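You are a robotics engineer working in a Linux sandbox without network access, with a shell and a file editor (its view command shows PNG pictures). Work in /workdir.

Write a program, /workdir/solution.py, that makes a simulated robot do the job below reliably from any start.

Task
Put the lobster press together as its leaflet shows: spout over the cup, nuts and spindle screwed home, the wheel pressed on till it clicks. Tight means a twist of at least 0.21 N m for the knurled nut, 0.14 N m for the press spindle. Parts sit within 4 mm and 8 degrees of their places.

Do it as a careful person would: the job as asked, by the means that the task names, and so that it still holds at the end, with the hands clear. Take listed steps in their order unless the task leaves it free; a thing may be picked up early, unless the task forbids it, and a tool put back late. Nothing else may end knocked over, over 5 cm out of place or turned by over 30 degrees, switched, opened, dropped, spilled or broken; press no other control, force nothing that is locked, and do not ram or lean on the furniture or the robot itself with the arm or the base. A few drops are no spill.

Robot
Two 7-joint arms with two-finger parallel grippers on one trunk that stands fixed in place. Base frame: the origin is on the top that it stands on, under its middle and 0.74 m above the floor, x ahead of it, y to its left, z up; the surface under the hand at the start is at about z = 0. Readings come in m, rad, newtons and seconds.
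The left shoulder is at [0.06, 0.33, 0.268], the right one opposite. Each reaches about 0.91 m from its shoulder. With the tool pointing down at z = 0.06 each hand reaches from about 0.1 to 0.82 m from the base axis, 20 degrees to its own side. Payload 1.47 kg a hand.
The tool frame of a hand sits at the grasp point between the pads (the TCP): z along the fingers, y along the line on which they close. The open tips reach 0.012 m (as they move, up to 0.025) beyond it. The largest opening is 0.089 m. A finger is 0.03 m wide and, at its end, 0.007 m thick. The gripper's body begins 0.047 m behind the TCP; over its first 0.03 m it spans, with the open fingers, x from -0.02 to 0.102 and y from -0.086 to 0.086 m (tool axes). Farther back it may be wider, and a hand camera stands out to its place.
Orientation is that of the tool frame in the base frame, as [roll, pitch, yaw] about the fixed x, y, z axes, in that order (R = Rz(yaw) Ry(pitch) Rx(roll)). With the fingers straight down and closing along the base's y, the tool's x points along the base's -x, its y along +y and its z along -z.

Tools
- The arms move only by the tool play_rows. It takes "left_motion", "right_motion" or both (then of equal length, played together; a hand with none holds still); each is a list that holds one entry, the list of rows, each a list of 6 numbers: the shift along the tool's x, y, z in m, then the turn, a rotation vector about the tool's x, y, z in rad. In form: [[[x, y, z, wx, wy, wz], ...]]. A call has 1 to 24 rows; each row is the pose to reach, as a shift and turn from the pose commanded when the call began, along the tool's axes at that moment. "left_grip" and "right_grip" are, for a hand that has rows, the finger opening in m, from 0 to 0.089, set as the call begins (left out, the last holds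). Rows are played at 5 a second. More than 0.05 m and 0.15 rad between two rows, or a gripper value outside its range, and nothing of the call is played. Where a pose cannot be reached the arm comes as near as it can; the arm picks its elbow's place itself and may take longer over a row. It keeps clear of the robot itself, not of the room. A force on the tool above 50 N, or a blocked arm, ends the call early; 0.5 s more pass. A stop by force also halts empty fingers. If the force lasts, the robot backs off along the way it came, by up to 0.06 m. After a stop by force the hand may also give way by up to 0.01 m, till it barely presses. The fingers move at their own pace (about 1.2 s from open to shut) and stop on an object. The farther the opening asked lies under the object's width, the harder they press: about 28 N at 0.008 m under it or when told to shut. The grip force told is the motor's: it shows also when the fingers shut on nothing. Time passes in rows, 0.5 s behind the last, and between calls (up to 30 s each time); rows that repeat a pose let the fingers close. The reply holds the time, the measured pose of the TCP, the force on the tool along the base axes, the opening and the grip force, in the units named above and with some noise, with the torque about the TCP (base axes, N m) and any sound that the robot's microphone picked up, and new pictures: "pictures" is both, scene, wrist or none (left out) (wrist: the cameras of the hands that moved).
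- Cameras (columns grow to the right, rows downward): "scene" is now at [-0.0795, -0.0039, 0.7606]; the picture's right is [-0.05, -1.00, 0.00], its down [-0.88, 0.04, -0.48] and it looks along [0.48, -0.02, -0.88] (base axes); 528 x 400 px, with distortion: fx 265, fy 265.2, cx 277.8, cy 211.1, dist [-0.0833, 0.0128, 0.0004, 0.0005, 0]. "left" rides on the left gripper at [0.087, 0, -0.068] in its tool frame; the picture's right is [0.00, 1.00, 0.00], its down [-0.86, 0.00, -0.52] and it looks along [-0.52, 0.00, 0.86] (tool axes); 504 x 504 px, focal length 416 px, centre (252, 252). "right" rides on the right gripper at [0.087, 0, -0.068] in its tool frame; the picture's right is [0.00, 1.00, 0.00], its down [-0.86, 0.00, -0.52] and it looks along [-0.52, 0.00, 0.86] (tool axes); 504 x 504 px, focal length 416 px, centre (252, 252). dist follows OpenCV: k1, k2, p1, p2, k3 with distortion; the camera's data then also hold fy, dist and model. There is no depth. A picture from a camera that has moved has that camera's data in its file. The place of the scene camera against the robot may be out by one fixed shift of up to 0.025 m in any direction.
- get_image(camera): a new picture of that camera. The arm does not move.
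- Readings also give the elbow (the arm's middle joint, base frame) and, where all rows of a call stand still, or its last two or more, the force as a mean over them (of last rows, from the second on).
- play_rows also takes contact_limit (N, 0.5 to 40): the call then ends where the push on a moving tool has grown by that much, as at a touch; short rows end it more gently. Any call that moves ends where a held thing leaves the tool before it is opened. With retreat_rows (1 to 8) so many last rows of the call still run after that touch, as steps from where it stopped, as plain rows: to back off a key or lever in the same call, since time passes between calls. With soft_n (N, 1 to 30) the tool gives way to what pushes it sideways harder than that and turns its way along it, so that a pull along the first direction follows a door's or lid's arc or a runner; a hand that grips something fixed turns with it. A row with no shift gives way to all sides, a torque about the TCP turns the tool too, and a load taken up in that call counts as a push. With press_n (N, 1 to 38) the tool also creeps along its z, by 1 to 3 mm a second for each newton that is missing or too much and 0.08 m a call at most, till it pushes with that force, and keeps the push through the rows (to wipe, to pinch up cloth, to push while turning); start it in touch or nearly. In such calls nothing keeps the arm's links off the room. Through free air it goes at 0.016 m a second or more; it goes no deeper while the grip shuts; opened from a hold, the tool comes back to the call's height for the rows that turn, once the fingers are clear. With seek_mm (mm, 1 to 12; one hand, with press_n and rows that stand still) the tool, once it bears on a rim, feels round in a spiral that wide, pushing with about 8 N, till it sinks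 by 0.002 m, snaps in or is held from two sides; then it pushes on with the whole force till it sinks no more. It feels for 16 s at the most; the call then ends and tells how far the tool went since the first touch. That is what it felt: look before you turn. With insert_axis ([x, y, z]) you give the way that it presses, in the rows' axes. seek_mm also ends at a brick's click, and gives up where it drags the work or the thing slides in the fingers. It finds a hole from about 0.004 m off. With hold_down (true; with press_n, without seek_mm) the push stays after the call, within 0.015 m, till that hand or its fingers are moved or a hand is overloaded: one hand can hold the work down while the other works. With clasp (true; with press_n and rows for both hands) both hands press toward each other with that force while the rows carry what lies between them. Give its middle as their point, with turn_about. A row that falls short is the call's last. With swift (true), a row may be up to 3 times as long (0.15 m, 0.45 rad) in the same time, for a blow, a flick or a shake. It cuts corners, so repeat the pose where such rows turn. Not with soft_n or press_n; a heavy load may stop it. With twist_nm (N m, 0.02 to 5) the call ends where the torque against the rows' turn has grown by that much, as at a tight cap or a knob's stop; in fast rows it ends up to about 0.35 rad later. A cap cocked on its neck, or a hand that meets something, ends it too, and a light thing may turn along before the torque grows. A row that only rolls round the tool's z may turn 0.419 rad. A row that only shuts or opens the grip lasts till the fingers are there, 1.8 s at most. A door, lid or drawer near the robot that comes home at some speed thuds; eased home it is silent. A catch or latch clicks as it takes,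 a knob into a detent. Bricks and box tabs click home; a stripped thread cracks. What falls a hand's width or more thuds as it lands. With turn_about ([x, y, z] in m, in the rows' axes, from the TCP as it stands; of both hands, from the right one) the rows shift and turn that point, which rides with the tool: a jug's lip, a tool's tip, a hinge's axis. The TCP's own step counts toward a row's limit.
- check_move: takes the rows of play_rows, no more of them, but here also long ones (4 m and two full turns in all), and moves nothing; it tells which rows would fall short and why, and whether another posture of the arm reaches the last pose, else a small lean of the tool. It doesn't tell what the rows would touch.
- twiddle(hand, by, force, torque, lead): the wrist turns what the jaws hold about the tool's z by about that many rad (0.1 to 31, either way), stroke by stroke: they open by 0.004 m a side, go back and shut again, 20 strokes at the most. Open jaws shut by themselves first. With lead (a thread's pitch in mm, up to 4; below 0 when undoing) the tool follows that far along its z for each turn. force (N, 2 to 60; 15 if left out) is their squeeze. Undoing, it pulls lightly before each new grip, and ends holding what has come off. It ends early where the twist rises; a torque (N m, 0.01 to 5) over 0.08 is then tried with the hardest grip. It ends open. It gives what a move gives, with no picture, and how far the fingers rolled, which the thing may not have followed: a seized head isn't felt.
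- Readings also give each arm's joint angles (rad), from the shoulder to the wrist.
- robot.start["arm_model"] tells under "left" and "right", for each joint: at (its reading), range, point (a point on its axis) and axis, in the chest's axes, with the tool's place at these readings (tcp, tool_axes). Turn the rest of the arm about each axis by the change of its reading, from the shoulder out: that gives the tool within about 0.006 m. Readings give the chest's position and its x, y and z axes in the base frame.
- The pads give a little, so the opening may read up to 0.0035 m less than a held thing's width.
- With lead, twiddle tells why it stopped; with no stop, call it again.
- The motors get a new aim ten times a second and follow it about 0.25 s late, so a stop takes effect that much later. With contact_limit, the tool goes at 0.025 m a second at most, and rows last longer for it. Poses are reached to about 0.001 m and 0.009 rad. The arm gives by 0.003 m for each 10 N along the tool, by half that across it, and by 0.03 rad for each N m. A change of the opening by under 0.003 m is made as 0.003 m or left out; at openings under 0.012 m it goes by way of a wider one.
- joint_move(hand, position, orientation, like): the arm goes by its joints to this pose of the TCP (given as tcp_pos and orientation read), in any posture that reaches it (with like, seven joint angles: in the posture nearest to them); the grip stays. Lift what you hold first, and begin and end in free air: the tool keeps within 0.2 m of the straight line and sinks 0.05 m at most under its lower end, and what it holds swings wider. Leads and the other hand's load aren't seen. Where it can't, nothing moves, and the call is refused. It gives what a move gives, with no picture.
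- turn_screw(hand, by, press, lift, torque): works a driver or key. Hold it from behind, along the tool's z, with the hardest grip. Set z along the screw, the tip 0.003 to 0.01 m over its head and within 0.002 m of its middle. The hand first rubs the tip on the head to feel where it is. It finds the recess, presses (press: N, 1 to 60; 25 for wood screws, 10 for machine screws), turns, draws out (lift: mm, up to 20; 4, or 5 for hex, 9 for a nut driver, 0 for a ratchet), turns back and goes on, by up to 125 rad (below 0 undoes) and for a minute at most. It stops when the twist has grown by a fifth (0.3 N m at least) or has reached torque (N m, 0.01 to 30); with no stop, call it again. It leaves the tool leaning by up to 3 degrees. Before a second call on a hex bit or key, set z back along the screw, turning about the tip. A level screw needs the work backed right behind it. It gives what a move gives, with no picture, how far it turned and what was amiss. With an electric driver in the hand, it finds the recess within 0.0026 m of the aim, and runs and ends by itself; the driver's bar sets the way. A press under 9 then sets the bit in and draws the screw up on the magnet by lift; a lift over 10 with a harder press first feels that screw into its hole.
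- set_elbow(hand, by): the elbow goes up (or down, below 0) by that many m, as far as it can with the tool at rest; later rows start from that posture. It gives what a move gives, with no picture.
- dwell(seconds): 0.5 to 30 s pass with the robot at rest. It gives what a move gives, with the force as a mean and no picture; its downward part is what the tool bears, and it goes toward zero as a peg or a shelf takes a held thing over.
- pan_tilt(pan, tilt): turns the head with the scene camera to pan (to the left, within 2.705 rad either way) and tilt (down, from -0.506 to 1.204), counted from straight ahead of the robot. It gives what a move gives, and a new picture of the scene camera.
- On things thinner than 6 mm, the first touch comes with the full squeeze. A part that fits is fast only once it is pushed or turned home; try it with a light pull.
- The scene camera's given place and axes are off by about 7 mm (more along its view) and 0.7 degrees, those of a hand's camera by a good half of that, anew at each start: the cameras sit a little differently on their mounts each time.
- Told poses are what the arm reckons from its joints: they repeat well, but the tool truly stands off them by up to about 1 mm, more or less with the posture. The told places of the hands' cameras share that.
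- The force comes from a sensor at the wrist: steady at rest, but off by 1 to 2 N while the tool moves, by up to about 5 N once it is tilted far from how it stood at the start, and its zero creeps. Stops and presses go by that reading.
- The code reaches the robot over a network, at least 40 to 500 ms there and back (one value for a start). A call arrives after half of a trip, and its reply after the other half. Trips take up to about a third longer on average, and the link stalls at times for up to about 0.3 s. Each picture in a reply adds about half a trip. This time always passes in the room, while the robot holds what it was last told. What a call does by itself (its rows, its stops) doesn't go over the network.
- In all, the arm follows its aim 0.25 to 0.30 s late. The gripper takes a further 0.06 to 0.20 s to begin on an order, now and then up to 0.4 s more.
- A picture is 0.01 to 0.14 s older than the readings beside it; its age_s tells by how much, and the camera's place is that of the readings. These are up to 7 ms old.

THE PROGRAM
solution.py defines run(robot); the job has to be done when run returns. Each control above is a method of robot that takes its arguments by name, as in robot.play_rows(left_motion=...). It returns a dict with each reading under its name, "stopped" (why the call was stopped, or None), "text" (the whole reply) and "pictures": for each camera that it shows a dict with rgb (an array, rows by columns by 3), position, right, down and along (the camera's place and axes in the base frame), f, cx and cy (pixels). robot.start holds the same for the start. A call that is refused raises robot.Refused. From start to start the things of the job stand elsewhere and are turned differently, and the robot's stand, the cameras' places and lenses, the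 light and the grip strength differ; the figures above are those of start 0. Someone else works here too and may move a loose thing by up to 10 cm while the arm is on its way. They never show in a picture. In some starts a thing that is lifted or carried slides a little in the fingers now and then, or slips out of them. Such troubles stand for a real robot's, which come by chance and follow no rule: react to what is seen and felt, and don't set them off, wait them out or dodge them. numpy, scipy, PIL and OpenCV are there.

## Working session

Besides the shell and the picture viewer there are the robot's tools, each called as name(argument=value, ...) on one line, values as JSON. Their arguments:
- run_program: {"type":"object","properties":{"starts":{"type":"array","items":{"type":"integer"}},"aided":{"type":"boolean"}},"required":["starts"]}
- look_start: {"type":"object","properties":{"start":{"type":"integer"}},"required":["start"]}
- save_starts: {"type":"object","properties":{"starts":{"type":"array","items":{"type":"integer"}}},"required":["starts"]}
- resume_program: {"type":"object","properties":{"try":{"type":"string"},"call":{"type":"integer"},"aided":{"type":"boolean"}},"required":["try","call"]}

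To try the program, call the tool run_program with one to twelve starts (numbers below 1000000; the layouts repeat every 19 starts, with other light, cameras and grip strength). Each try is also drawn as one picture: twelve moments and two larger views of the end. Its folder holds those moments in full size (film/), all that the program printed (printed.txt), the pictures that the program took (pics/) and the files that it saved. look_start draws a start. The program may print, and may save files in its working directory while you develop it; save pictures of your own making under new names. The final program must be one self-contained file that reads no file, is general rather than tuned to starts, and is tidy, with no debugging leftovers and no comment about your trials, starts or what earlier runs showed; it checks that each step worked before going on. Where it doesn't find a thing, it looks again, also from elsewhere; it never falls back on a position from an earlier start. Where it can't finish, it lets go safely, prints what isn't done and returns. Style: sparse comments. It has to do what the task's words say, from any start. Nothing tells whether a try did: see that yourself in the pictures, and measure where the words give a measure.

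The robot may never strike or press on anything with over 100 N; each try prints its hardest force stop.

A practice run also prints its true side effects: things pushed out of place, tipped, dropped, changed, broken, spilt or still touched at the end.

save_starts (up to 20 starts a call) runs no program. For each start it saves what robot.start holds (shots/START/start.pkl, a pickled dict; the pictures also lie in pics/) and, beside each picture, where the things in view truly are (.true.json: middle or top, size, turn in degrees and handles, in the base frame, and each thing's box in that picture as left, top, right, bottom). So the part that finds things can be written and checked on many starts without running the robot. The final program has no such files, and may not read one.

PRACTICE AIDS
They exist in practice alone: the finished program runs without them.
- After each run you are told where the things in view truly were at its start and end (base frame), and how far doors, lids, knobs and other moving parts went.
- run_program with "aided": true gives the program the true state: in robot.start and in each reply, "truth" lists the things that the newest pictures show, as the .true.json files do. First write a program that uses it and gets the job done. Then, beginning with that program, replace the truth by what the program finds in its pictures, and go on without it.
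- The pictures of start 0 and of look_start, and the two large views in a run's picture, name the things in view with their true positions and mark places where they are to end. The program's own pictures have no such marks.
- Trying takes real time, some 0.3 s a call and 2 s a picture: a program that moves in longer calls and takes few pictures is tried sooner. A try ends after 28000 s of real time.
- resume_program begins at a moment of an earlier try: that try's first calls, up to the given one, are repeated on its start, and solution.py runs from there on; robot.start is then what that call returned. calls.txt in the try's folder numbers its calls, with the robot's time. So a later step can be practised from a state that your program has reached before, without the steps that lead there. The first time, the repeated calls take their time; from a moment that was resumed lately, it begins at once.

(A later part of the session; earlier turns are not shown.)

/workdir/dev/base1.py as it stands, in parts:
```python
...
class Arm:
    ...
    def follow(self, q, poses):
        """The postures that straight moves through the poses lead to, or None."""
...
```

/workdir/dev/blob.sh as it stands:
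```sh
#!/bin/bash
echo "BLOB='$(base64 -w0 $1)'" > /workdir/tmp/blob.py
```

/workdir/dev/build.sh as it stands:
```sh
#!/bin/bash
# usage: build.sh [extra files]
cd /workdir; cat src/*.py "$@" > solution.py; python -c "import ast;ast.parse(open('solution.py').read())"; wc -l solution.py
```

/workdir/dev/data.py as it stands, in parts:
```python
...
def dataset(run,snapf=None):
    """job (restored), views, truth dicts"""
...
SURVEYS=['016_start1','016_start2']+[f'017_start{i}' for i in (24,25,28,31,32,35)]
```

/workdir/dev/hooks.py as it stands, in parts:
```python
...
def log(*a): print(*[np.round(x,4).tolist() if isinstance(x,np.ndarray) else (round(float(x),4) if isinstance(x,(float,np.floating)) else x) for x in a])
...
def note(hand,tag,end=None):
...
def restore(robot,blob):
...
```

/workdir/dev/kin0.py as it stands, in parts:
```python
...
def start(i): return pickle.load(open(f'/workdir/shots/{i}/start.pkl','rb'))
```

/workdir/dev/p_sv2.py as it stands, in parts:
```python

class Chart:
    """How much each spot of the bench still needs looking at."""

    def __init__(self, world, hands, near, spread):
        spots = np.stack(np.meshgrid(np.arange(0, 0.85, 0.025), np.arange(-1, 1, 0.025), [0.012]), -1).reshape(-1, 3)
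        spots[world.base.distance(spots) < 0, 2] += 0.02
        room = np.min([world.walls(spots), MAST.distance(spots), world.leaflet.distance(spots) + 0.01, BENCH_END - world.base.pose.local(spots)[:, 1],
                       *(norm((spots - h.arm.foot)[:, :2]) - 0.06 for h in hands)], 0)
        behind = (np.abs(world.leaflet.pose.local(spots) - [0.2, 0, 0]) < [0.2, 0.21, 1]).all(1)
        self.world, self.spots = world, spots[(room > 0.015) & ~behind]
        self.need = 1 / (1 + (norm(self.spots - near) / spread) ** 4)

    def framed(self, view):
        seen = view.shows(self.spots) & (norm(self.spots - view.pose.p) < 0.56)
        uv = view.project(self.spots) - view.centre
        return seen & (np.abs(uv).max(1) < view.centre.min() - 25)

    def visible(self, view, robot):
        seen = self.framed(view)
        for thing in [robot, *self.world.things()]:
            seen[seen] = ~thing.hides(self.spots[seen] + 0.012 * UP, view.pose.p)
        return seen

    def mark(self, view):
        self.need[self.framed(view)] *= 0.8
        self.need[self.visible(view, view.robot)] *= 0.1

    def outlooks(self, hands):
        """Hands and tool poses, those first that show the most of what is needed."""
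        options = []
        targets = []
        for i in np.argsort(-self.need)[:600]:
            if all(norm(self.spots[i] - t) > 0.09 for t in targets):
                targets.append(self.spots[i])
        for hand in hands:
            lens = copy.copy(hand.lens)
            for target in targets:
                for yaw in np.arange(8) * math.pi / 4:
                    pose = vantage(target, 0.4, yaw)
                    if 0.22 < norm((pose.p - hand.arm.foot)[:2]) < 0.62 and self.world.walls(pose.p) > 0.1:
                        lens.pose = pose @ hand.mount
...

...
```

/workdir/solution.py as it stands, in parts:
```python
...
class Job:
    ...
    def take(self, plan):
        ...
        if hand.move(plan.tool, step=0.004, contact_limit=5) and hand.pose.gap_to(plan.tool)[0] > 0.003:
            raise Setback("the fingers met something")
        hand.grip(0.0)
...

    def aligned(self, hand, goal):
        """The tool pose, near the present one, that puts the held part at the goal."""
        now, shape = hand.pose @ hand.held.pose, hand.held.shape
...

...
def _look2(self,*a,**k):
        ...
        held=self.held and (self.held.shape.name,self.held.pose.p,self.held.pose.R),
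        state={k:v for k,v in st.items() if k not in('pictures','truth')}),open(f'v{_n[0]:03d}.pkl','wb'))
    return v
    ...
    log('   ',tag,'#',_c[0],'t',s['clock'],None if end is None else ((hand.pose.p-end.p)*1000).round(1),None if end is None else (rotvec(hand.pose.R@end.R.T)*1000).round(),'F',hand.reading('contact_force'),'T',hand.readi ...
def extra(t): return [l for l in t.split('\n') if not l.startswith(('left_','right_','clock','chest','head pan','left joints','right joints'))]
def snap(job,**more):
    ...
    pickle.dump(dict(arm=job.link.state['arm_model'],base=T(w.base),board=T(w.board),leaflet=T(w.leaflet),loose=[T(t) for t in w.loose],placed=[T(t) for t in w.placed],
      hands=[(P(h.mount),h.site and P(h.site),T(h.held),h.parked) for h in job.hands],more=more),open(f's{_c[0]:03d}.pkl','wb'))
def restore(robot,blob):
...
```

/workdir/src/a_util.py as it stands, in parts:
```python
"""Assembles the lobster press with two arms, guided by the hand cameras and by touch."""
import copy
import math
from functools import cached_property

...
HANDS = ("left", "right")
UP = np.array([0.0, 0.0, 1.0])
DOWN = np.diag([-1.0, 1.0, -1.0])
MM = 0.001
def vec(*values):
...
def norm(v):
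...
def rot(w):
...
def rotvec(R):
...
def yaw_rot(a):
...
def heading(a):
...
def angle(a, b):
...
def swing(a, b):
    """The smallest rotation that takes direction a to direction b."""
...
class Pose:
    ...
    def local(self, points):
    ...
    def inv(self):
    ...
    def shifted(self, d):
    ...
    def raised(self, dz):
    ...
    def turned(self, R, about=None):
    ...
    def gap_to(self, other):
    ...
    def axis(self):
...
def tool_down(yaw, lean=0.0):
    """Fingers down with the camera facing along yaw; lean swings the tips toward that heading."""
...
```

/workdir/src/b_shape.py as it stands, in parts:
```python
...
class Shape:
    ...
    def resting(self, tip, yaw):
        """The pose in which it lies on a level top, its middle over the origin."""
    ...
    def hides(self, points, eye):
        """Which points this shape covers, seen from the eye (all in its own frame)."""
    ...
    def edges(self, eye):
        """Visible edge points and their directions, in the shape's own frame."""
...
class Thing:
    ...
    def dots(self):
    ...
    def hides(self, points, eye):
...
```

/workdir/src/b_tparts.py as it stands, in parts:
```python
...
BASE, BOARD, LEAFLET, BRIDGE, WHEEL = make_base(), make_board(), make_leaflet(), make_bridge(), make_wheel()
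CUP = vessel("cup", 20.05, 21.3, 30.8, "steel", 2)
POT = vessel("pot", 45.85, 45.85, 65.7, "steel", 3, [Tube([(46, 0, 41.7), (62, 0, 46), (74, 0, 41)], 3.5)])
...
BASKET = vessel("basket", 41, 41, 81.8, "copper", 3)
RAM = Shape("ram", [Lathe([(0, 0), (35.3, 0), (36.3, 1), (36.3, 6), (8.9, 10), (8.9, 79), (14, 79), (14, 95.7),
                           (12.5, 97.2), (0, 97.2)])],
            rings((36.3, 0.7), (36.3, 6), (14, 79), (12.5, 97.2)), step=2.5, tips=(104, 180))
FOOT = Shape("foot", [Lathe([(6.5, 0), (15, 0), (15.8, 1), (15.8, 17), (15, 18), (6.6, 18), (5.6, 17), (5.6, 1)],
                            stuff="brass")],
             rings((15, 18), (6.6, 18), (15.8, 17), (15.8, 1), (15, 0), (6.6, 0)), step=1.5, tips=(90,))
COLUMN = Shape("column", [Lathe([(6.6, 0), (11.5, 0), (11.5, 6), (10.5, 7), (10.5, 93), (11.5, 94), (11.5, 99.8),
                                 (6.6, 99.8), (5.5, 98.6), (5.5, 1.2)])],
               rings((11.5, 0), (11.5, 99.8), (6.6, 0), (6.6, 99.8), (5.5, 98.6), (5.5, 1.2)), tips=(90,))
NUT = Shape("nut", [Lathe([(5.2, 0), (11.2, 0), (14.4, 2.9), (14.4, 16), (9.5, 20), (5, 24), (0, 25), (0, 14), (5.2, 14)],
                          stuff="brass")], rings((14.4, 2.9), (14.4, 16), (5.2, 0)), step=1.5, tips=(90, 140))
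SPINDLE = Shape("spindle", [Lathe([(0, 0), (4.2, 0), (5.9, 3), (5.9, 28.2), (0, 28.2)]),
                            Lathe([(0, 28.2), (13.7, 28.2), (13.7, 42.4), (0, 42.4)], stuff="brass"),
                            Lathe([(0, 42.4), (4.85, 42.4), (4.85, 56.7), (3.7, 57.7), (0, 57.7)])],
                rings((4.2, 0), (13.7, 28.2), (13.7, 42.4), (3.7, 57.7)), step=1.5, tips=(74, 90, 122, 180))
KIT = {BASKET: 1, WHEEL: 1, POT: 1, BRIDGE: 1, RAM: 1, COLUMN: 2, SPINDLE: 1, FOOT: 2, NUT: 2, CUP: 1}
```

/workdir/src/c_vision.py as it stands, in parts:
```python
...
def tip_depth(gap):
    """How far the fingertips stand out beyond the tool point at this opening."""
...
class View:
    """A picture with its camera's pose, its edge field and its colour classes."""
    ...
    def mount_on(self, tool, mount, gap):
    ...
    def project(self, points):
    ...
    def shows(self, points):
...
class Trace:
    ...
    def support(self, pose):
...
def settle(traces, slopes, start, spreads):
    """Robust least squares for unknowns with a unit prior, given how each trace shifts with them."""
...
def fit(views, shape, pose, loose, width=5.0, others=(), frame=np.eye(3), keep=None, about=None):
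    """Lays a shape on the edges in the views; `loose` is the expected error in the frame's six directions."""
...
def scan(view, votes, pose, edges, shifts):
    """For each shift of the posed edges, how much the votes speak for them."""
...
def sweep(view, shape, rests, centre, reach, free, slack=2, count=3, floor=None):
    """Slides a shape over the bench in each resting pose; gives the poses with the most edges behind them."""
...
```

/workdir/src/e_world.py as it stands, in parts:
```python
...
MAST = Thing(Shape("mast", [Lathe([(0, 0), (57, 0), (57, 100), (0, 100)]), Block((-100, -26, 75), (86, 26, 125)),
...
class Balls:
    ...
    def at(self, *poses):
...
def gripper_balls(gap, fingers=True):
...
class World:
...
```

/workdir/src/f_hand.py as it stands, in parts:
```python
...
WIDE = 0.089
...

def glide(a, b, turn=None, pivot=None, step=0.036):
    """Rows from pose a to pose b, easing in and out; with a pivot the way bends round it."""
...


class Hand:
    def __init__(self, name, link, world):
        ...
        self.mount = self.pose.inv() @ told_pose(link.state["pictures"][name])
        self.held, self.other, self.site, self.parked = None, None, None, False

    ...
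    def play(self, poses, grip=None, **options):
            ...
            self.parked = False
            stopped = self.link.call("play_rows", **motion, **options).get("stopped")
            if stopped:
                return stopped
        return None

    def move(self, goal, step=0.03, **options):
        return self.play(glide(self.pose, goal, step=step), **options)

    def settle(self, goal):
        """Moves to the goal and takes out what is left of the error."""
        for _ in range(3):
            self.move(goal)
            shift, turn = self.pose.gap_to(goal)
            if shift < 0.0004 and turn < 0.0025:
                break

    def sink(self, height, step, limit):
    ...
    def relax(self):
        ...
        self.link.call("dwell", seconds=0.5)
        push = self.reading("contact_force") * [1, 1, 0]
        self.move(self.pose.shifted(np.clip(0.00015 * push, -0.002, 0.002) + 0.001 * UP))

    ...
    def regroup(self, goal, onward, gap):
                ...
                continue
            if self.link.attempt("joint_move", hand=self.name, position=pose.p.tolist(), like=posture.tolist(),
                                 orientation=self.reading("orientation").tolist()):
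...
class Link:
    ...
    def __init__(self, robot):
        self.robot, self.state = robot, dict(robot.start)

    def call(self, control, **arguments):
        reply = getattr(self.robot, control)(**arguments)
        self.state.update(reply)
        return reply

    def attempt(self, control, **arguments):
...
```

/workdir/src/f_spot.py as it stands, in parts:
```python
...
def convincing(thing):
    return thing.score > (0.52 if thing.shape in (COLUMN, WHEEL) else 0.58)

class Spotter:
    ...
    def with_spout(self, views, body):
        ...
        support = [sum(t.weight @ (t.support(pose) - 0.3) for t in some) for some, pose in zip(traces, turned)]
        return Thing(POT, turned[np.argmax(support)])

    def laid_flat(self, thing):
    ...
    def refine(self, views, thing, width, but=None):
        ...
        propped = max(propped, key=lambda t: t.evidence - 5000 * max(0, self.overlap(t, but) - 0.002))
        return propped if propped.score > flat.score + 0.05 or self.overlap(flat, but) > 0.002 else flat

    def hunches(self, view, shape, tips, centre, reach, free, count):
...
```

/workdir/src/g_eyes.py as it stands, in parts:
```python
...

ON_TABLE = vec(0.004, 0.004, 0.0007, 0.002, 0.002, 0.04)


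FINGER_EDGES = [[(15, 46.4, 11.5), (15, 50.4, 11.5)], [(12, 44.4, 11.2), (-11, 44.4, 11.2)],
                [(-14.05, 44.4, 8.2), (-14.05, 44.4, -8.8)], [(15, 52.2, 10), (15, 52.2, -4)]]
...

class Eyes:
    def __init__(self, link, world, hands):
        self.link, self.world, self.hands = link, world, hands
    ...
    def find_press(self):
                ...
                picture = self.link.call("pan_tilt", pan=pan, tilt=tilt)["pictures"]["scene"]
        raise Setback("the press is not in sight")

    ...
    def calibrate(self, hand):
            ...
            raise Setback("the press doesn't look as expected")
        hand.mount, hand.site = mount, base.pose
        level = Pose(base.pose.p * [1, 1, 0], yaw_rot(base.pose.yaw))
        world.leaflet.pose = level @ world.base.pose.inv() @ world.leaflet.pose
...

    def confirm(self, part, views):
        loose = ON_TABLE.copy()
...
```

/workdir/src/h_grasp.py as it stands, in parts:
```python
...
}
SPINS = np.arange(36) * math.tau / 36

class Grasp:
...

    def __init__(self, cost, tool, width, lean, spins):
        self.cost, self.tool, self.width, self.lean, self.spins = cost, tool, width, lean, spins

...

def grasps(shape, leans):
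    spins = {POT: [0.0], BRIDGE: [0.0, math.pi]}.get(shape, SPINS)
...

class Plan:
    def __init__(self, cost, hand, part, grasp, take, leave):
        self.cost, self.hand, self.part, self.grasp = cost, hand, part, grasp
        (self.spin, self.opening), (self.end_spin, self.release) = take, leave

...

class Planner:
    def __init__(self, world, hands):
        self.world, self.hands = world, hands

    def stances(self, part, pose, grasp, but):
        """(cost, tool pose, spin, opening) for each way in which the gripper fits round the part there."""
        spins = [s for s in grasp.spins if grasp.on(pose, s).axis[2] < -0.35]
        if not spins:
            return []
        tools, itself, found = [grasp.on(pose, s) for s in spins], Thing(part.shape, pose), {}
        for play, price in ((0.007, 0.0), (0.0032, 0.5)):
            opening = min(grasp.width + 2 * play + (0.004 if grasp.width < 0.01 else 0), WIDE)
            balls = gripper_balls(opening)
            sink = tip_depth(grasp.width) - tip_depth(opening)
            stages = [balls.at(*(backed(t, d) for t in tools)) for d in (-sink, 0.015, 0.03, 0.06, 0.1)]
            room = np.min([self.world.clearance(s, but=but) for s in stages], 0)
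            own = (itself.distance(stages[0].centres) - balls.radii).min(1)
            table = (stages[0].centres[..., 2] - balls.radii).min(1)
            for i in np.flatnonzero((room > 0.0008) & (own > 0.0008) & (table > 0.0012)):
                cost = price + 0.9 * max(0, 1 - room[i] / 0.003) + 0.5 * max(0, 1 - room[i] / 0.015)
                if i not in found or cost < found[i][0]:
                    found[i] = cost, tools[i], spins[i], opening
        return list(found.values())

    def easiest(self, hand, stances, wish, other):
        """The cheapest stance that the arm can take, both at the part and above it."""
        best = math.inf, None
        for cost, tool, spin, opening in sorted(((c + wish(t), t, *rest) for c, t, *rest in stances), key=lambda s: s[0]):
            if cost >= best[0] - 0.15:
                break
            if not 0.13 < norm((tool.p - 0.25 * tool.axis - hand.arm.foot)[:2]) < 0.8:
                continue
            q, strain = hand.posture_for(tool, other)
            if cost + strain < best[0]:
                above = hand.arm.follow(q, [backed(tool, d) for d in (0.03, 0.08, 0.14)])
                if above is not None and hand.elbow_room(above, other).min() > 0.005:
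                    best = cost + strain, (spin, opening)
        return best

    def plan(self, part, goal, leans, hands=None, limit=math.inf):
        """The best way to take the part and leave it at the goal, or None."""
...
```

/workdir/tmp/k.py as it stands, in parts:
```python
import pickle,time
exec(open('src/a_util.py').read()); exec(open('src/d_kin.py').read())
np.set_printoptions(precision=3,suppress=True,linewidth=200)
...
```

```bash
cd /workdir && cat > dev/p_r2.py <<'E'

def tr(job,hand,name): hand.look(); log('      truth',[(t['centre'],t['yaw'],t.get('tilt')) for t in job.link.state['truth'] if name in t['name'] and t['centre'][2]>0.1])

def run(robot):
    job,m=restore(robot,BLOB); world=job.world; hand=[h for h in job.hands if h.name==m['hand']][0]; end=Pose(*m['end'])
    p0=hand.pose; note(hand,'start',end); tr(job,hand,'nut')
    nut=(p0@hand.held.pose).p
    for tilt,dx in ((0,0),(0.06,0),(0.12,0),(0,0.002),(0.2,0)):
        hand.move(p0.raised(0.008)); q=p0.turned(rot(tilt*p0.R[:,1]),nut).shifted(dx*p0.R[:,0]); hand.settle(q.raised(0.008)); hand.sink(q.p[2]-0.003,0.001,4); note(hand,f'down {tilt} {dx}',end); tr(job,hand,'nut')
        hand.grip(0.043); job.link.call('dwell',seconds=1); tr(job,hand,'nut')
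        hand.settle(p0); hand.grip(0); note(hand,'regrip',end)
    for i in range(4):
        r=job.link.call('twiddle',hand=hand.name,by=16.0,lead=1.5,torque=0.3); note(hand,'twiddle',end); tr(job,hand,'nut')
        p=hand.pose; hand.settle(Pose(vec(*end.p[:2],p.p[2]),swing(p.axis,-UP)@p.R))
        if r['stopped']: break
    log({k:v for k,v in r.items() if 'left' not in k and 'right' not in k and k not in('pictures','truth','arm_model','text')})
    log(hand.q)
    hand.grip(0); p=hand.pose; note(hand,'shut',end)
    for k in range(1,9):
        hand.play([p.turned(yaw_rot(0.01*k))]*3); note(hand,f'undo {k}',p)
E
dev/blob.sh runs/012_start0/s215.pkl; dev/build.sh dev/hooks.py dev/aid.py tmp/blob.py dev/p_r2.py
```

```text
1688 solution.py
```

resume_program(try="012_start0", call=215, aided=true)

```text
start 0: the program ran to its end; ended at 682 s after 90 calls; force stops 0; side effects: press nut is still touched; picture: runs/018_start0/film.png
truly, at the start (base frame, m): juice pot middle [0.39, 0.245, 0.033], turned -28.0 degrees; strainer basket middle [0.463, 0.413, 0.041], turned -158.0 degrees; press ram middle [0.278, 0.39, 0.049], turned -132.0 degrees; sauce cup middle [0.149, 0.093, 0.016], turned 6.0 degrees; column foot middle [0.392, -0.283, 0.017], turned -138.0 degrees; fluted column middle [0.415, -0.142, 0.058], turned -91.0 degrees; column foot middle [0.219, 0.099, 0.009], turned 83.0 degrees; fluted column middle [0.413, -0.202, 0.058], turned -91.0 degrees; press bridge middle [0.173, -0.17, 0.009], turned -85.0 degrees; knurled nut middle [0.253, -0.055, 0.013], turned 127.0 degrees; knurled nut middle [0.55, -0.223, 0.013], turned 85.0 degrees; press spindle middle [0.468, -0.053, 0.029], turned -169.0 degrees; hand wheel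 middle [0.268, -0.368, 0.015], turned -25.0 degrees; lobster press leaflet middle [0.619, 0.095, 0.133], turned -87.0 degrees; parts board middle [0.333, -0.22, 0.019], turned -91.0 degrees
truly, at the end (base frame, m): juice pot middle [0.371, 0.054, 0.053], turned -91.0 degrees; strainer basket middle [0.385, 0.053, 0.065], turned -170.0 degrees; press ram middle [0.385, 0.053, 0.077], turned -129.0 degrees; sauce cup middle [0.304, 0.055, 0.036], turned 10.0 degrees; column foot middle [0.386, -0.026, 0.029], turned -134.0 degrees; fluted column middle [0.385, 0.134, 0.088], turned -90.0 degrees; column foot middle [0.386, 0.134, 0.029], turned 76.0 degrees; fluted column middle [0.386, -0.026, 0.088], turned -90.0 degrees; press bridge middle [0.386, 0.053, 0.147], turned -90.0 degrees; knurled nut middle [0.386, 0.134, 0.168], turned 167.0 degrees; knurled nut middle [0.55, -0.223, 0.013], turned 85.0 degrees; press spindle middle [0.468, -0.053, 0.029], turned -169.0 degrees; hand wheel middle [0.268, -0.367, 0.015], turned -25.0 degrees; lobster press leaflet middle [0.619, 0.095, 0.133], turned -87.0 degrees; parts board middle [0.333, -0.22, 0.019], turned -91.0 degrees
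much as was asked; the commanded pose now lies on the row's line, as far along as the tool got"]
      truth [([0.387, 0.131, 0.179], -164.0, 11)]
  call 61 dwell t 488.1 None
      truth [([0.386, 0.134, 0.178], -166.0, 0)]
    regrip # 66 t 494.2 [0.2, 1.2, 8.7] [-1.0, -1.0, 3.0] F [0.7, 1.8, 0.5] T [0.15, -0.05, -0.01] gap 0.0281 []
  call 67 twiddle t 547.4 None
    twiddle # 67 t 547.4 [-0.0, 0.0, 4.0] [0.0, -27.0, 2972.0] F [0.0, -0.5, 0.5] T [0.07, 0.03, 0.01] gap 0.0425 ['fingers rolled: 16.005', 'strokes: 6']
      truth [([0.386, 0.134, 0.174], 5.0, 0)]
  call 70 twiddle t 612.2 None
    twiddle # 70 t 612.2 [0.4, -0.2, -0.6] [16.0, -16.0, 2687.0] F [-0.2, -0.3, 0.3] T [0.04, 0.01, 0.01] gap 0.0425 ['fingers rolled: 16.005', 'strokes: 7']
      truth [([0.386, 0.134, 0.17], 168.0, 0)]
  call 75 twiddle t 664.4 the twist at the wrist rose to the torque asked for
    twiddle # 75 t 664.4 [0.2, -0.5, -2.5] [-7.0, -6.0, -2672.0] F [-0.3, -0.3, 0.2] T [0.04, -0.02, 0.01] gap 0.0429 ['fingers rolled: 7.208', 'strokes: 6', 'stopped: the twist at the wrist rose to the torque asked for']
      truth [([0.386, 0.134, 0.168], 167.0, 0)]
{'stopped': 'the twist at the wrist rose to the torque asked for', 'clock': 664.4, 'chest position': [-0.0001, 0.0, 0.2681], 'chest axes': [[1.0, 0.0, 0.0], [0.0, 1.0, 0.0], [0.0, 0.0, 1.0]], 'head pan, tilt': [-0.049, 1.075], 'fingers rolled': 7.208, 'strokes': 6}
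[0.377, -0.243, 0.159, 2.433, 0.045, 0.949, -0.595]
    shut # 80 t 670.1 [0.6, -0.8, -2.2] [-7.0, -3.0, -2674.0] F [-0.7, -2.5, 0.1] T [0.05, 0.02, 0.0] gap 0.0285 []
    undo 1 # 81 t 671.6 [-0.1, 0.1, 0.0] [-0.0, -0.0, 8.0] F [-0.8, -0.2, 0.6] T [0.04, 0.02, 0.02] gap 0.0285 []
    undo 2 # 82 t 673.0 [0.0, 0.0, 0.0] [-1.0, -0.0, 21.0] F [0.0, -0.5, 0.3] T [0.05, -0.03, -0.06] gap 0.0285 []
    undo 3 # 83 t 674.5 [0.0, 0.0, 0.0] [-2.0, -1.0, 29.0] F [-0.4, -0.5, 0.6] T [0.03, -0.01, -0.01] gap 0.0285 []
    undo 4 # 84 t 675.9 [0.0, -0.1, 0.0] [4.0, -0.0, 43.0] F [-0.6, -0.2, 0.5] T [0.01, -0.03, 0.0] gap 0.0285 []
    undo 5 # 85 t 677.3 [0.0, -0.1, 0.0] [3.0, -1.0, 51.0] F [0.1, -0.7, 0.3] T [0.01, -0.01, -0.05] gap 0.0281 []
    undo 6 # 86 t 678.7 [0.0, -0.1, 0.0] [4.0, -0.0, 56.0] F [0.1, -0.4, 0.5] T [0.05, 0.0, -0.15] gap 0.0281 []
    undo 7 # 87 t 680.1 [0.0, 0.2, 0.0] [-5.0, -1.0, 66.0] F [0.1, -3.1, 0.4] T [0.0, -0.09, -0.19] gap 0.0281 []
    undo 8 # 88 t 681.5 [0.1, 0.0, 0.0] [2.0, 3.0, 80.0] F [-0.1, -0.7, 0.4] T [0.0, 0.0, -0.28] gap 0.0281 []
```

```bash
cd /workdir && head -42 runs/018_start0/printed.txt | cut -c1-150
```

```text
    start # 0 t 406.5 [-0.0, 0.3, 9.2] [-1.0, 1.0, 3.0] F [-0.2, -0.4, 0.7] T [0.06, -0.02, 0.02] gap 0.0285 ["stopped in row 11 (left hand): the forc
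      truth [([0.386, 0.134, 0.177], -168.0, 0)]
  call 6 play_rows t 415.6 stopped in row 11 (left hand): the force on the tool changed by as much as was asked; the commanded pose now lies on the ro
    down 0 0 # 6 t 415.6 [0.1, 0.5, 9.4] [1.0, 1.0, 3.0] F [-0.3, 0.1, 0.6] T [0.08, -0.02, 0.02] gap 0.0281 ["stopped in row 11 (left hand): the forc
      truth [([0.386, 0.134, 0.178], -166.0, 0)]
  call 9 dwell t 419.2 None
      truth [([0.386, 0.134, 0.178], -166.0, 0)]
    regrip # 14 t 424.9 [0.1, 0.2, 8.6] [-8.0, -1.0, 3.0] F [2.2, 0.2, 0.4] T [0.1, -0.13, 0.01] gap 0.0281 []
  call 19 play_rows t 432.8 stopped in row 11 (left hand): the force on the tool changed by as much as was asked; the commanded pose now lies on the r
    down 0.06 0 # 19 t 432.8 [0.1, -1.2, 8.9] [64.0, 3.0, -2.0] F [-0.2, -0.4, 0.9] T [0.04, -0.03, 0.01] gap 0.0281 ["stopped in row 11 (left hand): 
      truth [([0.386, 0.134, 0.178], -165.0, 0)]
  call 22 dwell t 436.5 None
      truth [([0.386, 0.134, 0.178], -165.0, 0)]
    regrip # 27 t 442.1 [0.1, 0.0, 9.1] [5.0, -2.0, 6.0] F [2.4, -0.7, 0.2] T [0.09, -0.07, 0.01] gap 0.0281 []
  call 32 play_rows t 450.1 stopped in row 11 (left hand): the force on the tool changed by as much as was asked; the commanded pose now lies on the r
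    down 0.12 0 # 32 t 450.1 [0.1, -3.0, 9.2] [125.0, 2.0, 5.0] F [-0.3, -0.2, 0.7] T [0.04, -0.02, 0.01] gap 0.0281 ["stopped in row 11 (left hand): 
      truth [([0.386, 0.134, 0.178], -165.0, 0)]
  call 35 dwell t 453.8 None
      truth [([0.386, 0.134, 0.178], -165.0, 0)]
    regrip # 40 t 459.5 [-0.0, 0.3, 9.2] [-6.0, -2.0, 3.0] F [0.5, -0.5, 0.3] T [0.08, -0.04, 0.01] gap 0.0281 []
  call 45 play_rows t 467.1 stopped in row 9 (left hand): the force on the tool changed by as much as was asked; the commanded pose now lies on the ro
    down 0 0.002 # 45 t 467.1 [1.0, 1.4, 11.4] [5.0, 6.0, 3.0] F [-0.9, -1.3, 0.3] T [0.02, 0.0, 0.02] gap 0.0281 ["stopped in row 9 (left hand): the 
      truth [([0.387, 0.135, 0.18], -165.0, 1)]
  call 48 dwell t 470.7 None
      truth [([0.386, 0.134, 0.178], -164.0, 0)]
    regrip # 53 t 476.4 [0.1, 0.8, 9.9] [-6.0, 6.0, 3.0] F [0.1, -0.6, 0.5] T [0.08, -0.07, 0.02] gap 0.0281 []
  call 58 play_rows t 484.4 stopped in row 9 (left hand): the force on the tool changed by as much as was asked; the commanded pose now lies on the ro
    down 0.2 0 # 58 t 484.4 [0.7, -5.8, 11.7] [200.0, 4.0, 1.0] F [-0.5, -0.5, 1.0] T [0.09, -0.01, 0.0] gap 0.0281 ["stopped in row 9 (left hand): th
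      truth [([0.387, 0.131, 0.179], -164.0, 11)]
  call 61 dwell t 488.1 None
      truth [([0.386, 0.134, 0.178], -166.0, 0)]
    regrip # 66 t 494.2 [0.2, 1.2, 8.7] [-1.0, -1.0, 3.0] F [0.7, 1.8, 0.5] T [0.15, -0.05, -0.01] gap 0.0281 []
  call 67 twiddle t 547.4 None
    twiddle # 67 t 547.4 [-0.0, 0.0, 4.0] [0.0, -27.0, 2972.0] F [0.0, -0.5, 0.5] T [0.07, 0.03, 0.01] gap 0.0425 ['fingers rolled: 16.005', 'strokes:
      truth [([0.386, 0.134, 0.174], 5.0, 0)]
  call 70 twiddle t 612.2 None
    twiddle # 70 t 612.2 [0.4, -0.2, -0.6] [16.0, -16.0, 2687.0] F [-0.2, -0.3, 0.3] T [0.04, 0.01, 0.01] gap 0.0425 ['fingers rolled: 16.005', 'strok
      truth [([0.386, 0.134, 0.17], 168.0, 0)]
  call 75 twiddle t 664.4 the twist at the wrist rose to the torque asked for
    twiddle # 75 t 664.4 [0.2, -0.5, -2.5] [-7.0, -6.0, -2672.0] F [-0.3, -0.3, 0.2] T [0.04, -0.02, 0.01] gap 0.0429 ['fingers rolled: 7.208', 'strok
      truth [([0.386, 0.134, 0.168], 167.0, 0)]
{'stopped': 'the twist at the wrist rose to the torque asked for', 'clock': 664.4, 'chest position': [-0.0001, 0.0, 0.2681], 'chest axes': [[1.0, 0.0,
```

```bash
cd /workdir && python - <<'E'
s=open('src/f_spot.py').read()
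s=s.replace("(0.52 if thing.shape in (COLUMN, WHEEL) else 0.58)","(0.52 if thing.shape in (COLUMN, WHEEL, SPINDLE) else 0.58)")
s=s.replace('''        return propped if propped.score > flat.score + 0.05 or self.overlap(flat, but) > 0.002 else flat
''','''        plausible = self.overlap(propped, but) < 0.0025 and propped.score > flat.score + 0.05
        return propped if plausible or self.overlap(flat, but) > 0.002 else flat
''')
s=s.replace('''        return Thing(POT, turned[np.argmax(support)])
''','''        support[0] += 2
        return Thing(POT, turned[np.argmax(support)])
''')
open('src/f_spot.py','w').write(s)

s=open('src/g_eyes.py').read()
s=s.replace("ON_TABLE = vec(0.004, 0.004, 0.0007, 0.002, 0.002, 0.04)\n\n\n","")
i=s.index("    def confirm(self")
s=s[:i]+'''    def search(self, near, spread, views=(), upset=(), limit=16):
        """Looks over the bench, from `near` outward, until nothing is missing."""
        spotter, chart, checked = Spotter(self.world), Chart(self.world, self.hands, near, spread), []
        spotter.views = list(views)
        for view in views:
            chart.mark(view)
            spotter.study(view, upset)
        for _ in range(limit):
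            if not any(map(spotter.wanted, (BOARD, *KIT))):
                return
            suspect = max((s for s in spotter.suspects if sum(norm(s.middle - p) < 0.03 for p in checked) < 2),
                          key=lambda s: s.score, default=None)
            if suspect is not None:
                checked.append(suspect.middle)
            views = (self.visit(hand, [pose]) for hand, pose in chart.outlooks(suspect))
            view = next((v for v in views if v is not None), None)
            if view is not None:
                chart.mark(view)
                spotter.views.append(view)
                spotter.study(view, upset)

    def confirm(self, part, views):
        """Measures a loose part anew from close by; False if it is no longer there."""
        spotter, view, shape = Spotter(self.world), views[-1], part.shape
        starts = [part]
        if len(views) == 1:
            rest = part.pose.shifted(-part.middle * [1, 1, 0])
            starts += sweep(view, shape, [rest], part.middle, 0.025, view.free, slack=3, count=1)
        found = max((spotter.refine(views, t, 6 / len(views), part) for t in starts), key=lambda t: t.evidence)
        if shape is POT:
            found = spotter.refine(views, spotter.with_spout(views, found), 3, part)
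        log("   confirm", (found.middle - part.middle) * 1000, found.score, found.tilt, found.seen, view.n)
        if found.score < 0.48 or not coloured_right(view, found):
            return False
        part.pose = found.pose
        return True

    def check_hold(self, hand):
        """Measures how the held part sits between the pads."""
        view, shape, tool = hand.look(), hand.held.shape, hand.pose
        expected, pinch = tool @ hand.held.pose, tool((0, 0, 0.017))
        firm = fit([view], shape, expected, FIRMLY_HELD, 4, frame=tool.R, about=pinch)
        shifts = np.stack(np.meshgrid(np.arange(-14, 15), [0], np.arange(-14, 23)), -1).reshape(-1, 3) * MM @ tool.R.T
        votes, hunches = view.votes(3) * view.free, []
        for tip in np.arange(-0.75, 0.76, 0.03):
            pose = expected.turned(rot(tip * tool.R[:, 1]), pinch)
            score = scan(view, votes, pose, [x[::2] for x in shape.edges(pose.local(view.pose.p))], shifts)
            hunches.append(Thing(shape, pose.shifted(shifts[score.argmax()]), score.max()))
        starts = [firm, *sorted(hunches, key=lambda t: -t.score)[:4]]
        slid = max((fit([view], shape, t.pose, LOOSELY_HELD, 5, frame=tool.R, about=pinch) for t in starts),
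                   key=lambda t: t.evidence)
        for f in (firm, slid):
            d = tool.inv() @ f.pose
            log("   inhand", (d(shape.middle) - hand.held.middle) * 1000, rotvec(d.R @ hand.held.pose.R.T) * 1000, f.score, f.evidence, view.n)
        found = slid if slid.score > firm.score + 0.05 and slid.evidence > firm.evidence else firm
        hand.held.pose = tool.inv() @ found.pose

    def inspect(self, hand, shape, place):
        """The part that should sit at the place, as it shows from where the hand is or else from two more sides."""
        goal, covers, views = hand.site @ place, self.world.things(), []
        for turn in (None, 2.1, -2.1):
            if turn is None:
                views.append(hand.look())
            else:
                yaws = views[0].tool.yaw + math.pi + turn + vec(0, 0.5, -0.5, 1, -1)
                views += filter(None, [self.visit(hand, [vantage(goal(shape.middle), d, a) for a in yaws for d in (0.25, 0.36)])])
            covers = [t for t in covers if t.pose.gap_to(goal)[0] > 0.02 or t.shape is not shape]
            seated = fit(views, shape, goal, SEATED, 4, covers)
            log("   inspect", (seated.pose.p - goal.p) * 1000, seated.pose.gap_to(goal)[1], seated.score, seated.seen, views[-1].n)
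            if seated.score > 0.55:
                return seated
        starts = [goal.raised(dz) for dz in (0, 0.005, 0.01)]
        return max((fit(views, shape, pose, PROPPED, 8, covers) for pose in starts), key=lambda t: t.evidence)
'''
s=s.replace('''class Eyes:
''','''class Chart:
    """How much each spot of the bench still needs looking at."""

    def __init__(self, world, hands, near, spread):
        spots = np.stack(np.meshgrid(np.arange(-0.05, 0.9, 0.025), np.arange(-1, 1, 0.025), [0.012]), -1).reshape(-1, 3)
        spots[:, 2] += world.floor(spots)
        room = np.min([MAST.distance(spots), *(norm((spots - hand.arm.foot)[:, :2]) - 0.06 for hand in hands)], 0)
        behind = (np.abs(world.leaflet.pose.local(spots) - [0.2, 0, 0]) < [0.2, 0.21, 1]).all(1)
        self.world, self.hands, self.spots = world, hands, spots[(room > 0.015) & ~behind]
        self.need = 1 / (1 + (norm((self.spots - near)[:, :2]) / spread) ** 3)

    def framed(self, view, points):
        inside = np.abs(view.project(points) - view.centre).max(1) < view.centre.min() - 25
        return inside & view.shows(points) & (norm(points - view.pose.p) < 0.56)

    def visible(self, view, points):
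        seen = self.framed(view, points)
        for cover in [view.robot, *self.world.things()]:
            seen[seen] = ~cover.hides(points[seen], view.pose.p)
        return seen

    def mark(self, view):
        self.need[self.framed(view, self.spots)] *= 0.7
        self.need[self.visible(view, self.spots)] *= 0.1

    def outlooks(self, suspect):
        """Hands and tool poses, first those that show the suspect from a new side and the most of what is needed."""
        points, need, targets = self.spots, self.need, []
        if suspect is None:
            for spot in points[np.argsort(-need)[:500]]:
                if all(norm(spot - t) > 0.09 for t in targets):
                    targets.append(spot)
        else:
            targets = [suspect.middle + 0.05 * heading(a) for a in np.arange(4) * math.pi / 2] + [suspect.middle]
            points, need = np.vstack([points, suspect.dots[::8]]), np.r_[need, np.full(len(suspect.dots[::8]), 15.0)]
        options = []
        for hand, target, yaw in itertools.product(self.hands, targets, np.arange(12) * math.pi / 6):
            pose = vantage(target, 0.4 if suspect is None else 0.36, yaw)
            if 0.22 < norm((pose.p - hand.arm.foot)[:2]) < 0.62 and self.world.walls(pose.p) > 0.1:
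                lens = copy.copy(hand.lens)
                lens.pose = pose @ hand.mount
                if suspect is None or all(parallax([lens, v], suspect.middle) > 0.4 for v in suspect.backers):
                    shift, turn = hand.pose.gap_to(pose)
                    ease = 1 / (1 + 0.3 * shift + 0.08 * turn + 0.4 * hand.parked)
                    options.append((need[self.framed(lens, points)].sum() * ease, ease, lens, hand, pose))
        options.sort(key=lambda o: -o[0])
        trunks = self.hands[0].trunk() + self.hands[1].trunk()
        for first in range(0, min(len(options), 150), 30):
            for option in options[first:first + 30]:
                option[2].robot = trunks
            rated = sorted(options[first:first + 30], key=lambda o: -need[self.visible(o[2], points)].sum() * o[1])
            yield from (option[3:] for option in rated)


class Eyes:
''')
s=s.replace("        hand.mount, hand.site = mount, base.pose\n","        hand.mount, hand.site, hand.lens = mount, base.pose, views[0]\n")
s=s.replace("FINGER_EDGES =","""FIRMLY_HELD = vec(0.001, 0.0003, 0.001, 0.003, 0.003, 0.003)
LOOSELY_HELD = vec(0.003, 0.0006, 0.003, 0.01, 0.06, 0.01)
SEATED = vec(0.001, 0.001, 0.001, 0.005, 0.005, 0.04)
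FINGER_EDGES =""",1)
open('src/g_eyes.py','w').write(s)

s=open('src/a_util.py').read()
s=s.replace("import copy\n","import copy\nimport itertools\n")
open('src/a_util.py','w').write(s)

s=open('src/f_hand.py').read()
s=s.replace("self.held, self.other, self.site, self.parked = None, None, None, False","self.held = self.other = self.site = self.lens = None\n        self.parked, self.pinch = False, 0.0")
s=s.replace('''        for _ in range(3):
            self.move(goal)
            shift, turn = self.pose.gap_to(goal)
            if shift < 0.0004 and turn < 0.0025:
                break
''','''        for _ in range(3):
            self.move(goal)
            shift, turn = self.pose.gap_to(goal)
            if shift < 0.0006 and turn < 0.006:
                break
''')
s=s.replace('''            stopped = self.link.call("play_rows", **motion, **options).get("stopped")
            if stopped:
''','''            stopped = self.link.call("play_rows", **motion, **options).get("stopped")
            if self.held is not None and grip is None and (self.gap < self.pinch - 0.004 or "left the tool" in (stopped or "")):
                self.dropped()
            if stopped:
''')
s=s.replace('''    def move(self, goal''','''    def dropped(self):
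        held, self.held = self.held, None
        raise Lost(held.shape, self.pose(held.middle), "slipped out of the fingers")

    def move(self, goal''')
s=s.replace('''def glide(a''','''class Lost(Setback):
    """A part is no longer where it was."""

    def __init__(self, shape, near, reason):
        super().__init__(reason)
        self.shape, self.near = shape, near


def glide(a''')
s=s.replace('''        self.robot, self.state = robot, dict(robot.start)
''','''        self.robot, self.state, self.sounds = robot, dict(robot.start), []
''')
s=s.replace('''        self.state.update(reply)
''','''        self.state.update(reply)
        self.sounds.append(str(reply.get("heard", "")))
''')
open('src/f_hand.py','w').write(s)

s=open('src/h_grasp.py').read()
a=s.index("def grasps("); b=s.index("class Plan:")
s=s[:a]+'''def spins_of(shape):
    return np.arange(0, math.tau - 0.01, shape.period or math.tau / 36)


@cache
def grasps(shape):
    found = []
    turns = {POT: np.arange(18) * math.tau / 18, WHEEL: np.arange(4) * math.tau / 24}.get(shape, [0.0])
    for (cost, point, width, past), lean, turn in itertools.product(HOLDS[shape], LEANS, turns):
        R = tool_down(0, lean)
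        for aside, price in ((9, 0.8), (0, 1.3), (-9, 2.2)) if lean else ((0, 0.0),):
            spot = vec(aside * MM * np.sign(lean), 0, tip_depth(width * MM) - past * MM)
            tool = Pose(R=yaw_rot(turn)) @ Pose(vec(*point) * MM - R @ spot, R)
            found.append(Grasp(cost + price + 1.2 * abs(lean), tool, width * MM, spins_of(shape)))
    return sorted(found, key=lambda g: g.cost)


'''+s[b:]
s=s.replace("SPINS = np.arange(36) * math.tau / 36","LEANS = (0, 0.35, -0.35, 0.6, -0.6, 0.8, -0.8, 1.0, -1.0)")
s=s.replace('''    def __init__(self, cost, tool, width, lean, spins):
        self.cost, self.tool, self.width, self.lean, self.spins = cost, tool, width, lean, spins''','''    def __init__(self, cost, tool, width, spins):
        self.cost, self.tool, self.width, self.spins = cost, tool, width, spins''')
s=s.replace('''    def __init__(self, cost, hand, part, grasp, take, leave):
        self.cost, self.hand, self.part, self.grasp = cost, hand, part, grasp
''','''    def __init__(self, cost, hand, part, goal, grasp, take, leave):
        self.cost, self.hand, self.part, self.goal, self.grasp = cost, hand, part, goal, grasp
''')
a=s.index("class Planner:")
s=s[:a]+'''class Planner:
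    def __init__(self, world, hands):
        self.world, self.hands, self.failed = world, hands, []

    def stances(self, shape, pose, grasp, but=None):
        """(cost, tool pose, spin, opening) for each way in which the gripper fits round the part there."""
        spins = [s for s in grasp.spins if grasp.on(pose, s).axis[2] < -0.35]
        if not spins:
            return []
        tools, itself, found = [grasp.on(pose, s) for s in spins], Thing(shape, pose), {}
        for play, price in ((0.007, 0.0), (0.0032, 0.5)):
            opening = min(grasp.width + 2 * play + (0.004 if grasp.width < 0.01 else 0), WIDE)
            balls = gripper_balls(opening)
            sink = tip_depth(grasp.width) - tip_depth(opening)
            stages = [balls.at(*(backed(t, d) for t in tools)) for d in (-sink, 0.015, 0.03, 0.06, 0.1)]
            own = (itself.distance(stages[0].centres) - balls.radii).min(1)
            table = (stages[0].centres[..., 2] - balls.radii).min(1)
            fitting = np.flatnonzero((own > 0.0008) & (table > 0.0012))
            if not len(fitting):
                continue
            rooms = np.min([self.world.clearance(Balls(s.centres[fitting], s.radii), but=but) for s in stages], 0)
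            for i, room in zip(fitting, rooms):
                cost = price + 0.9 * max(0, 1 - room / 0.003) + 0.5 * max(0, 1 - room / 0.015)
                if room > 0.0008 and (i not in found or cost < found[i][0]):
                    found[i] = cost, tools[i], spins[i], opening
        return list(found.values())

    def easiest(self, hand, stances, before, other, limit=math.inf):
        """The cheapest stance that the arm can take, both at the part and above it."""
        def extra(tool):
            repeats = sum(h is hand and t.gap_to(tool)[0] < 0.025 and t.gap_to(tool)[1] < 0.6 for h, t in self.failed)
            return 0.06 * before.gap_to(tool)[1] + 2 * repeats

        best = limit, None
        for cost, tool, spin, opening in sorted(((c + extra(t), t, *rest) for c, t, *rest in stances), key=lambda s: s[0]):
            if cost >= best[0] - 0.15:
                break
            if not 0.13 < norm((tool.p - 0.25 * tool.axis - hand.arm.foot)[:2]) < 0.8:
                continue
            q, strain = hand.posture_for(tool, other)
            if cost + strain < best[0]:
                above = hand.arm.follow(q, [backed(tool, d) for d in (0.03, 0.08, 0.14)])
                if above is not None and hand.elbow_room(above, other).min() > 0.005:
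                    best = cost + strain, (spin, opening)
        return best

    def plan(self, part, goal, limit=9.0, hands=None):
        """The best way to take the part and leave it at the goal, or None."""
        best = None
        bodies = {h: h.other.parked_body() for h in hands or self.hands}
        for grasp in grasps(part.shape):
            if grasp.cost > limit:
                break
            takes = self.stances(part.shape, part.pose, grasp, part)
            leaves = takes and self.stances(part.shape, goal, grasp, part)
            for hand in bodies if leaves else ():
                reach = norm((part.pose.p - hand.arm.foot)[:2])
                cost = grasp.cost + 0.15 * hand.parked + 2.5 * max(0.0, reach - 0.45)
                taking, take = self.easiest(hand, takes, hand.pose, bodies[hand], limit - cost - min(t[0] for t in leaves))
                if take is not None:
                    leaving, leave = self.easiest(hand, leaves, grasp.on(part.pose, take[0]), bodies[hand], limit - cost - taking)
                    if leave is not None:
                        limit = cost + taking + leaving
                        best = Plan(limit, hand, part, goal, grasp, take, leave)
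        return best

    def free_spots(self, hand, shape, but=None):
        """Level places with room round them, those that both hands reach easily first."""
        spots = np.stack(np.meshgrid(np.arange(0.15, 0.6, 0.02), np.arange(-0.7, 0.7, 0.02), [0.03]), -1).reshape(-1, 3)
        room = np.min([self.world.walls(spots) - 0.08, *(t.distance(spots - 0.02 * UP) for t in self.world.things(but))], 0)
        reaches = [norm((spots - h.arm.foot)[:, :2]) for h in (hand, hand.other)]
        cost = np.abs(reaches[0] - 0.38) + 0.3 * np.maximum(reaches[1] - 0.55, 0) - 4 * np.minimum(room - shape.size, 0.07)
        cost[~(room > shape.size + 0.012) | (self.world.floor(spots) != 0)] = math.inf
        found = []
        for i in np.argsort(cost)[:np.isfinite(cost).sum()]:
            if all(norm(spots[i] - p) > 0.1 for p in found):
                found.append(spots[i])
        return [spot * [1, 1, 0] for spot in found[:3]]

    def staging(self, part):
        """A way to put the part down where it is handier, and as near to upright as can be."""
        shape = part.shape
        for tip in (0, *shape.tips)[shape is SPINDLE:]:
            best = None
            for hand in self.hands:
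                for spot, yaw in itertools.product(self.free_spots(hand, shape, part)[:2], spare_yaws(shape, tip)):
                    best = self.plan(part, shape.resting(tip, yaw).shifted(spot), best.cost - 0.5 if best else 9.0, [hand]) or best
            if best is not None:
                return best
        return None


def spare_yaws(shape, tip):
    return np.arange(4) * math.pi / 2 if tip or shape in (POT, BRIDGE) else [0.0]
'''
open('src/h_grasp.py','w').write(s)
s=open('src/a_util.py').read()
s=s.replace("from functools import cached_property","from functools import cache, cached_property")
open('src/a_util.py','w').write(s)
E
cat > src/j_job.py <<'E'


# ---------------------------------------------------------------- the job

THREAD_PITCH, THREAD_LENGTH = 1.5, 9.3 * MM


class Step:
    """A part's place on the base (mm). It starts to engage `lead` above where it rests before it is made fast."""

    def __init__(self, shape, place, lead, yaw=0.0, torque=0.0):
        self.shape, self.lead, self.torque = shape, lead * MM, torque
        self.place = Pose(vec(*place) * MM, yaw_rot(yaw))
        self.rest = self.place.raised(THREAD_LENGTH if torque else 1.2 * MM if shape is WHEEL else 0.0)


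STEPS = [Step(CUP, (-82, 0, 20), 5.5), Step(POT, (0, 0, 20), 5.5, math.pi), Step(BASKET, (0, 0, 24), 62),
         Step(RAM, (0, 0, 28), 78),
         *(Step(FOOT, (0, y, 20), 148) for y in (80, -80)),
         *(Step(COLUMN, (0, y, 38), 130) for y in (80, -80)),
         Step(BRIDGE, (0, 0, 138), 30, math.pi / 2),
         *(Step(NUT, (0, y, 156), 3, torque=0.31) for y in (80, -80)),
         Step(SPINDLE, (0, 0, 127.8), 19, torque=0.21), Step(WHEEL, (0, 0, 170.2), 14.5, math.pi / 2)]


def aligned(hand, goal):
    """The tool pose, near the present one, that puts the held part at the goal."""
    now, period = hand.pose @ hand.held.pose, hand.held.shape.period
    R = swing(now.axis, goal.axis)
    if period:
        turn = rotvec(goal.R @ (R @ now.R).T) @ goal.axis
        R = rot(goal.axis * ((turn + period / 2) % period - period / 2)) @ R
    return Pose(goal.p, R @ now.R) @ hand.held.pose.inv()


class Job:
    def __init__(self, robot):
        self.link, self.world = Link(robot), World()
        self.hands = [Hand(name, self.link, self.world) for name in HANDS]
        self.hands[0].other, self.hands[1].other = self.hands[1], self.hands[0]
        self.eyes, self.planner = Eyes(self.link, self.world, self.hands), Planner(self.world, self.hands)
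        self.lost, self.seated, self.done = None, {}, []

    def survey(self):
        self.eyes.find_press()
        views = [view for hand in self.hands for view in self.eyes.calibrate(hand)]
        self.eyes.search(self.world.base.pose.p, 0.5, views)

    def choose(self, step):
        """A plan that takes a part to its place, or else to a handier spot."""
        world, shape = self.world, step.shape
        if not any(t.shape is shape for t in world.loose):
            world.loose = [t for t in world.loose if not (shape in SMALL_BRASS and t.shape in SMALL_BRASS)]
            self.eyes.search(world.base.pose.p, 0.6, upset=[shape], limit=24)
        parts, best = [t for t in world.loose if t.shape is shape], None
        if not parts:
            raise Setback("is not in sight")
        for part in parts:
            best = self.planner.plan(part, world.base.pose @ step.rest, best.cost if best else 9.0) or best
        if best is not None:
            return best, True
        for part in parts:
            best = self.planner.staging(part)
            if best is not None:
                return best, False
        self.planner.failed.clear()
        world.loose.remove(parts[0])
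        raise Lost(shape, parts[0].middle, "can't be grasped where it seems to be")

    def approach(self, plan):
        """Brings the open fingers round the part, measuring it on the way."""
        hand, part, views = plan.hand, plan.part, []
        hand.other.park()
        hand.travel(backed(plan.tool, 0.11), [backed(plan.tool, 0.03), plan.tool], grip=plan.opening)
        planned = part.pose
        for distance in (0.04, 0.012):
            views.append(hand.look())
            if not self.eyes.confirm(part, views):
                self.world.loose.remove(part)
                raise Lost(part.shape, part.middle, "is no longer where it was")
            shift, turn = planned.gap_to(part.pose)
            if shift > 0.004 or turn > 0.1:
                raise Moved("lies otherwise than it seemed")
            if hand.move(backed(plan.tool, distance), step=0.012, contact_limit=6):
                raise Setback("the hand met something")
        if hand.move(plan.tool, step=0.004, contact_limit=5) and hand.pose.gap_to(plan.tool)[0] > 0.003:
            raise Setback("the fingers met something")

    def take(self, plan):
        hand, part = plan.hand, plan.part
        try:
            self.approach(plan)
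            hand.grip(0.0)
            note(hand, "gripped", plan.tool)
            if abs(hand.gap - plan.grasp.width) > 0.003:
                hand.grip(plan.opening)
                raise Setback("the fingers missed it")
        except Setback as trouble:
            if not isinstance(trouble, (Lost, Moved)):
                self.planner.failed.append((hand, plan.tool))
            if hand.pose.gap_to(plan.tool)[0] < 0.08:
                hand.move(backed(hand.pose, 0.07), step=0.02)
            raise
        held, planned = hand.pose.inv() @ part.pose, plan.tool.inv() @ part.pose
        held.p[1] = planned.p[1]
        hand.held, hand.pinch = Thing(part.shape, held), hand.gap
        self.world.loose.remove(part)
        hand.move(hand.pose.raised(0.04), step=0.012)

    def bring(self, hand, goal, lead, end, opening):
        """Holds the part just above the goal; gives the tool pose that will set it there."""
        hand.travel(end.raised(lead + 0.025), [end])
        self.eyes.check_hold(hand)
        end = aligned(hand, goal)
        fingers = gripper_balls(opening).at(end, backed(end, 0.03))
        way = glide(hand.pose, end.raised(lead + 0.01)) + glide(end.raised(lead + 0.01), end)
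        if (self.world.clearance(fingers).min() < -0.001 or (fingers.centres[..., 2] - fingers.radii).min() < -0.001
                or hand.arm.follow(hand.q, way) is None):
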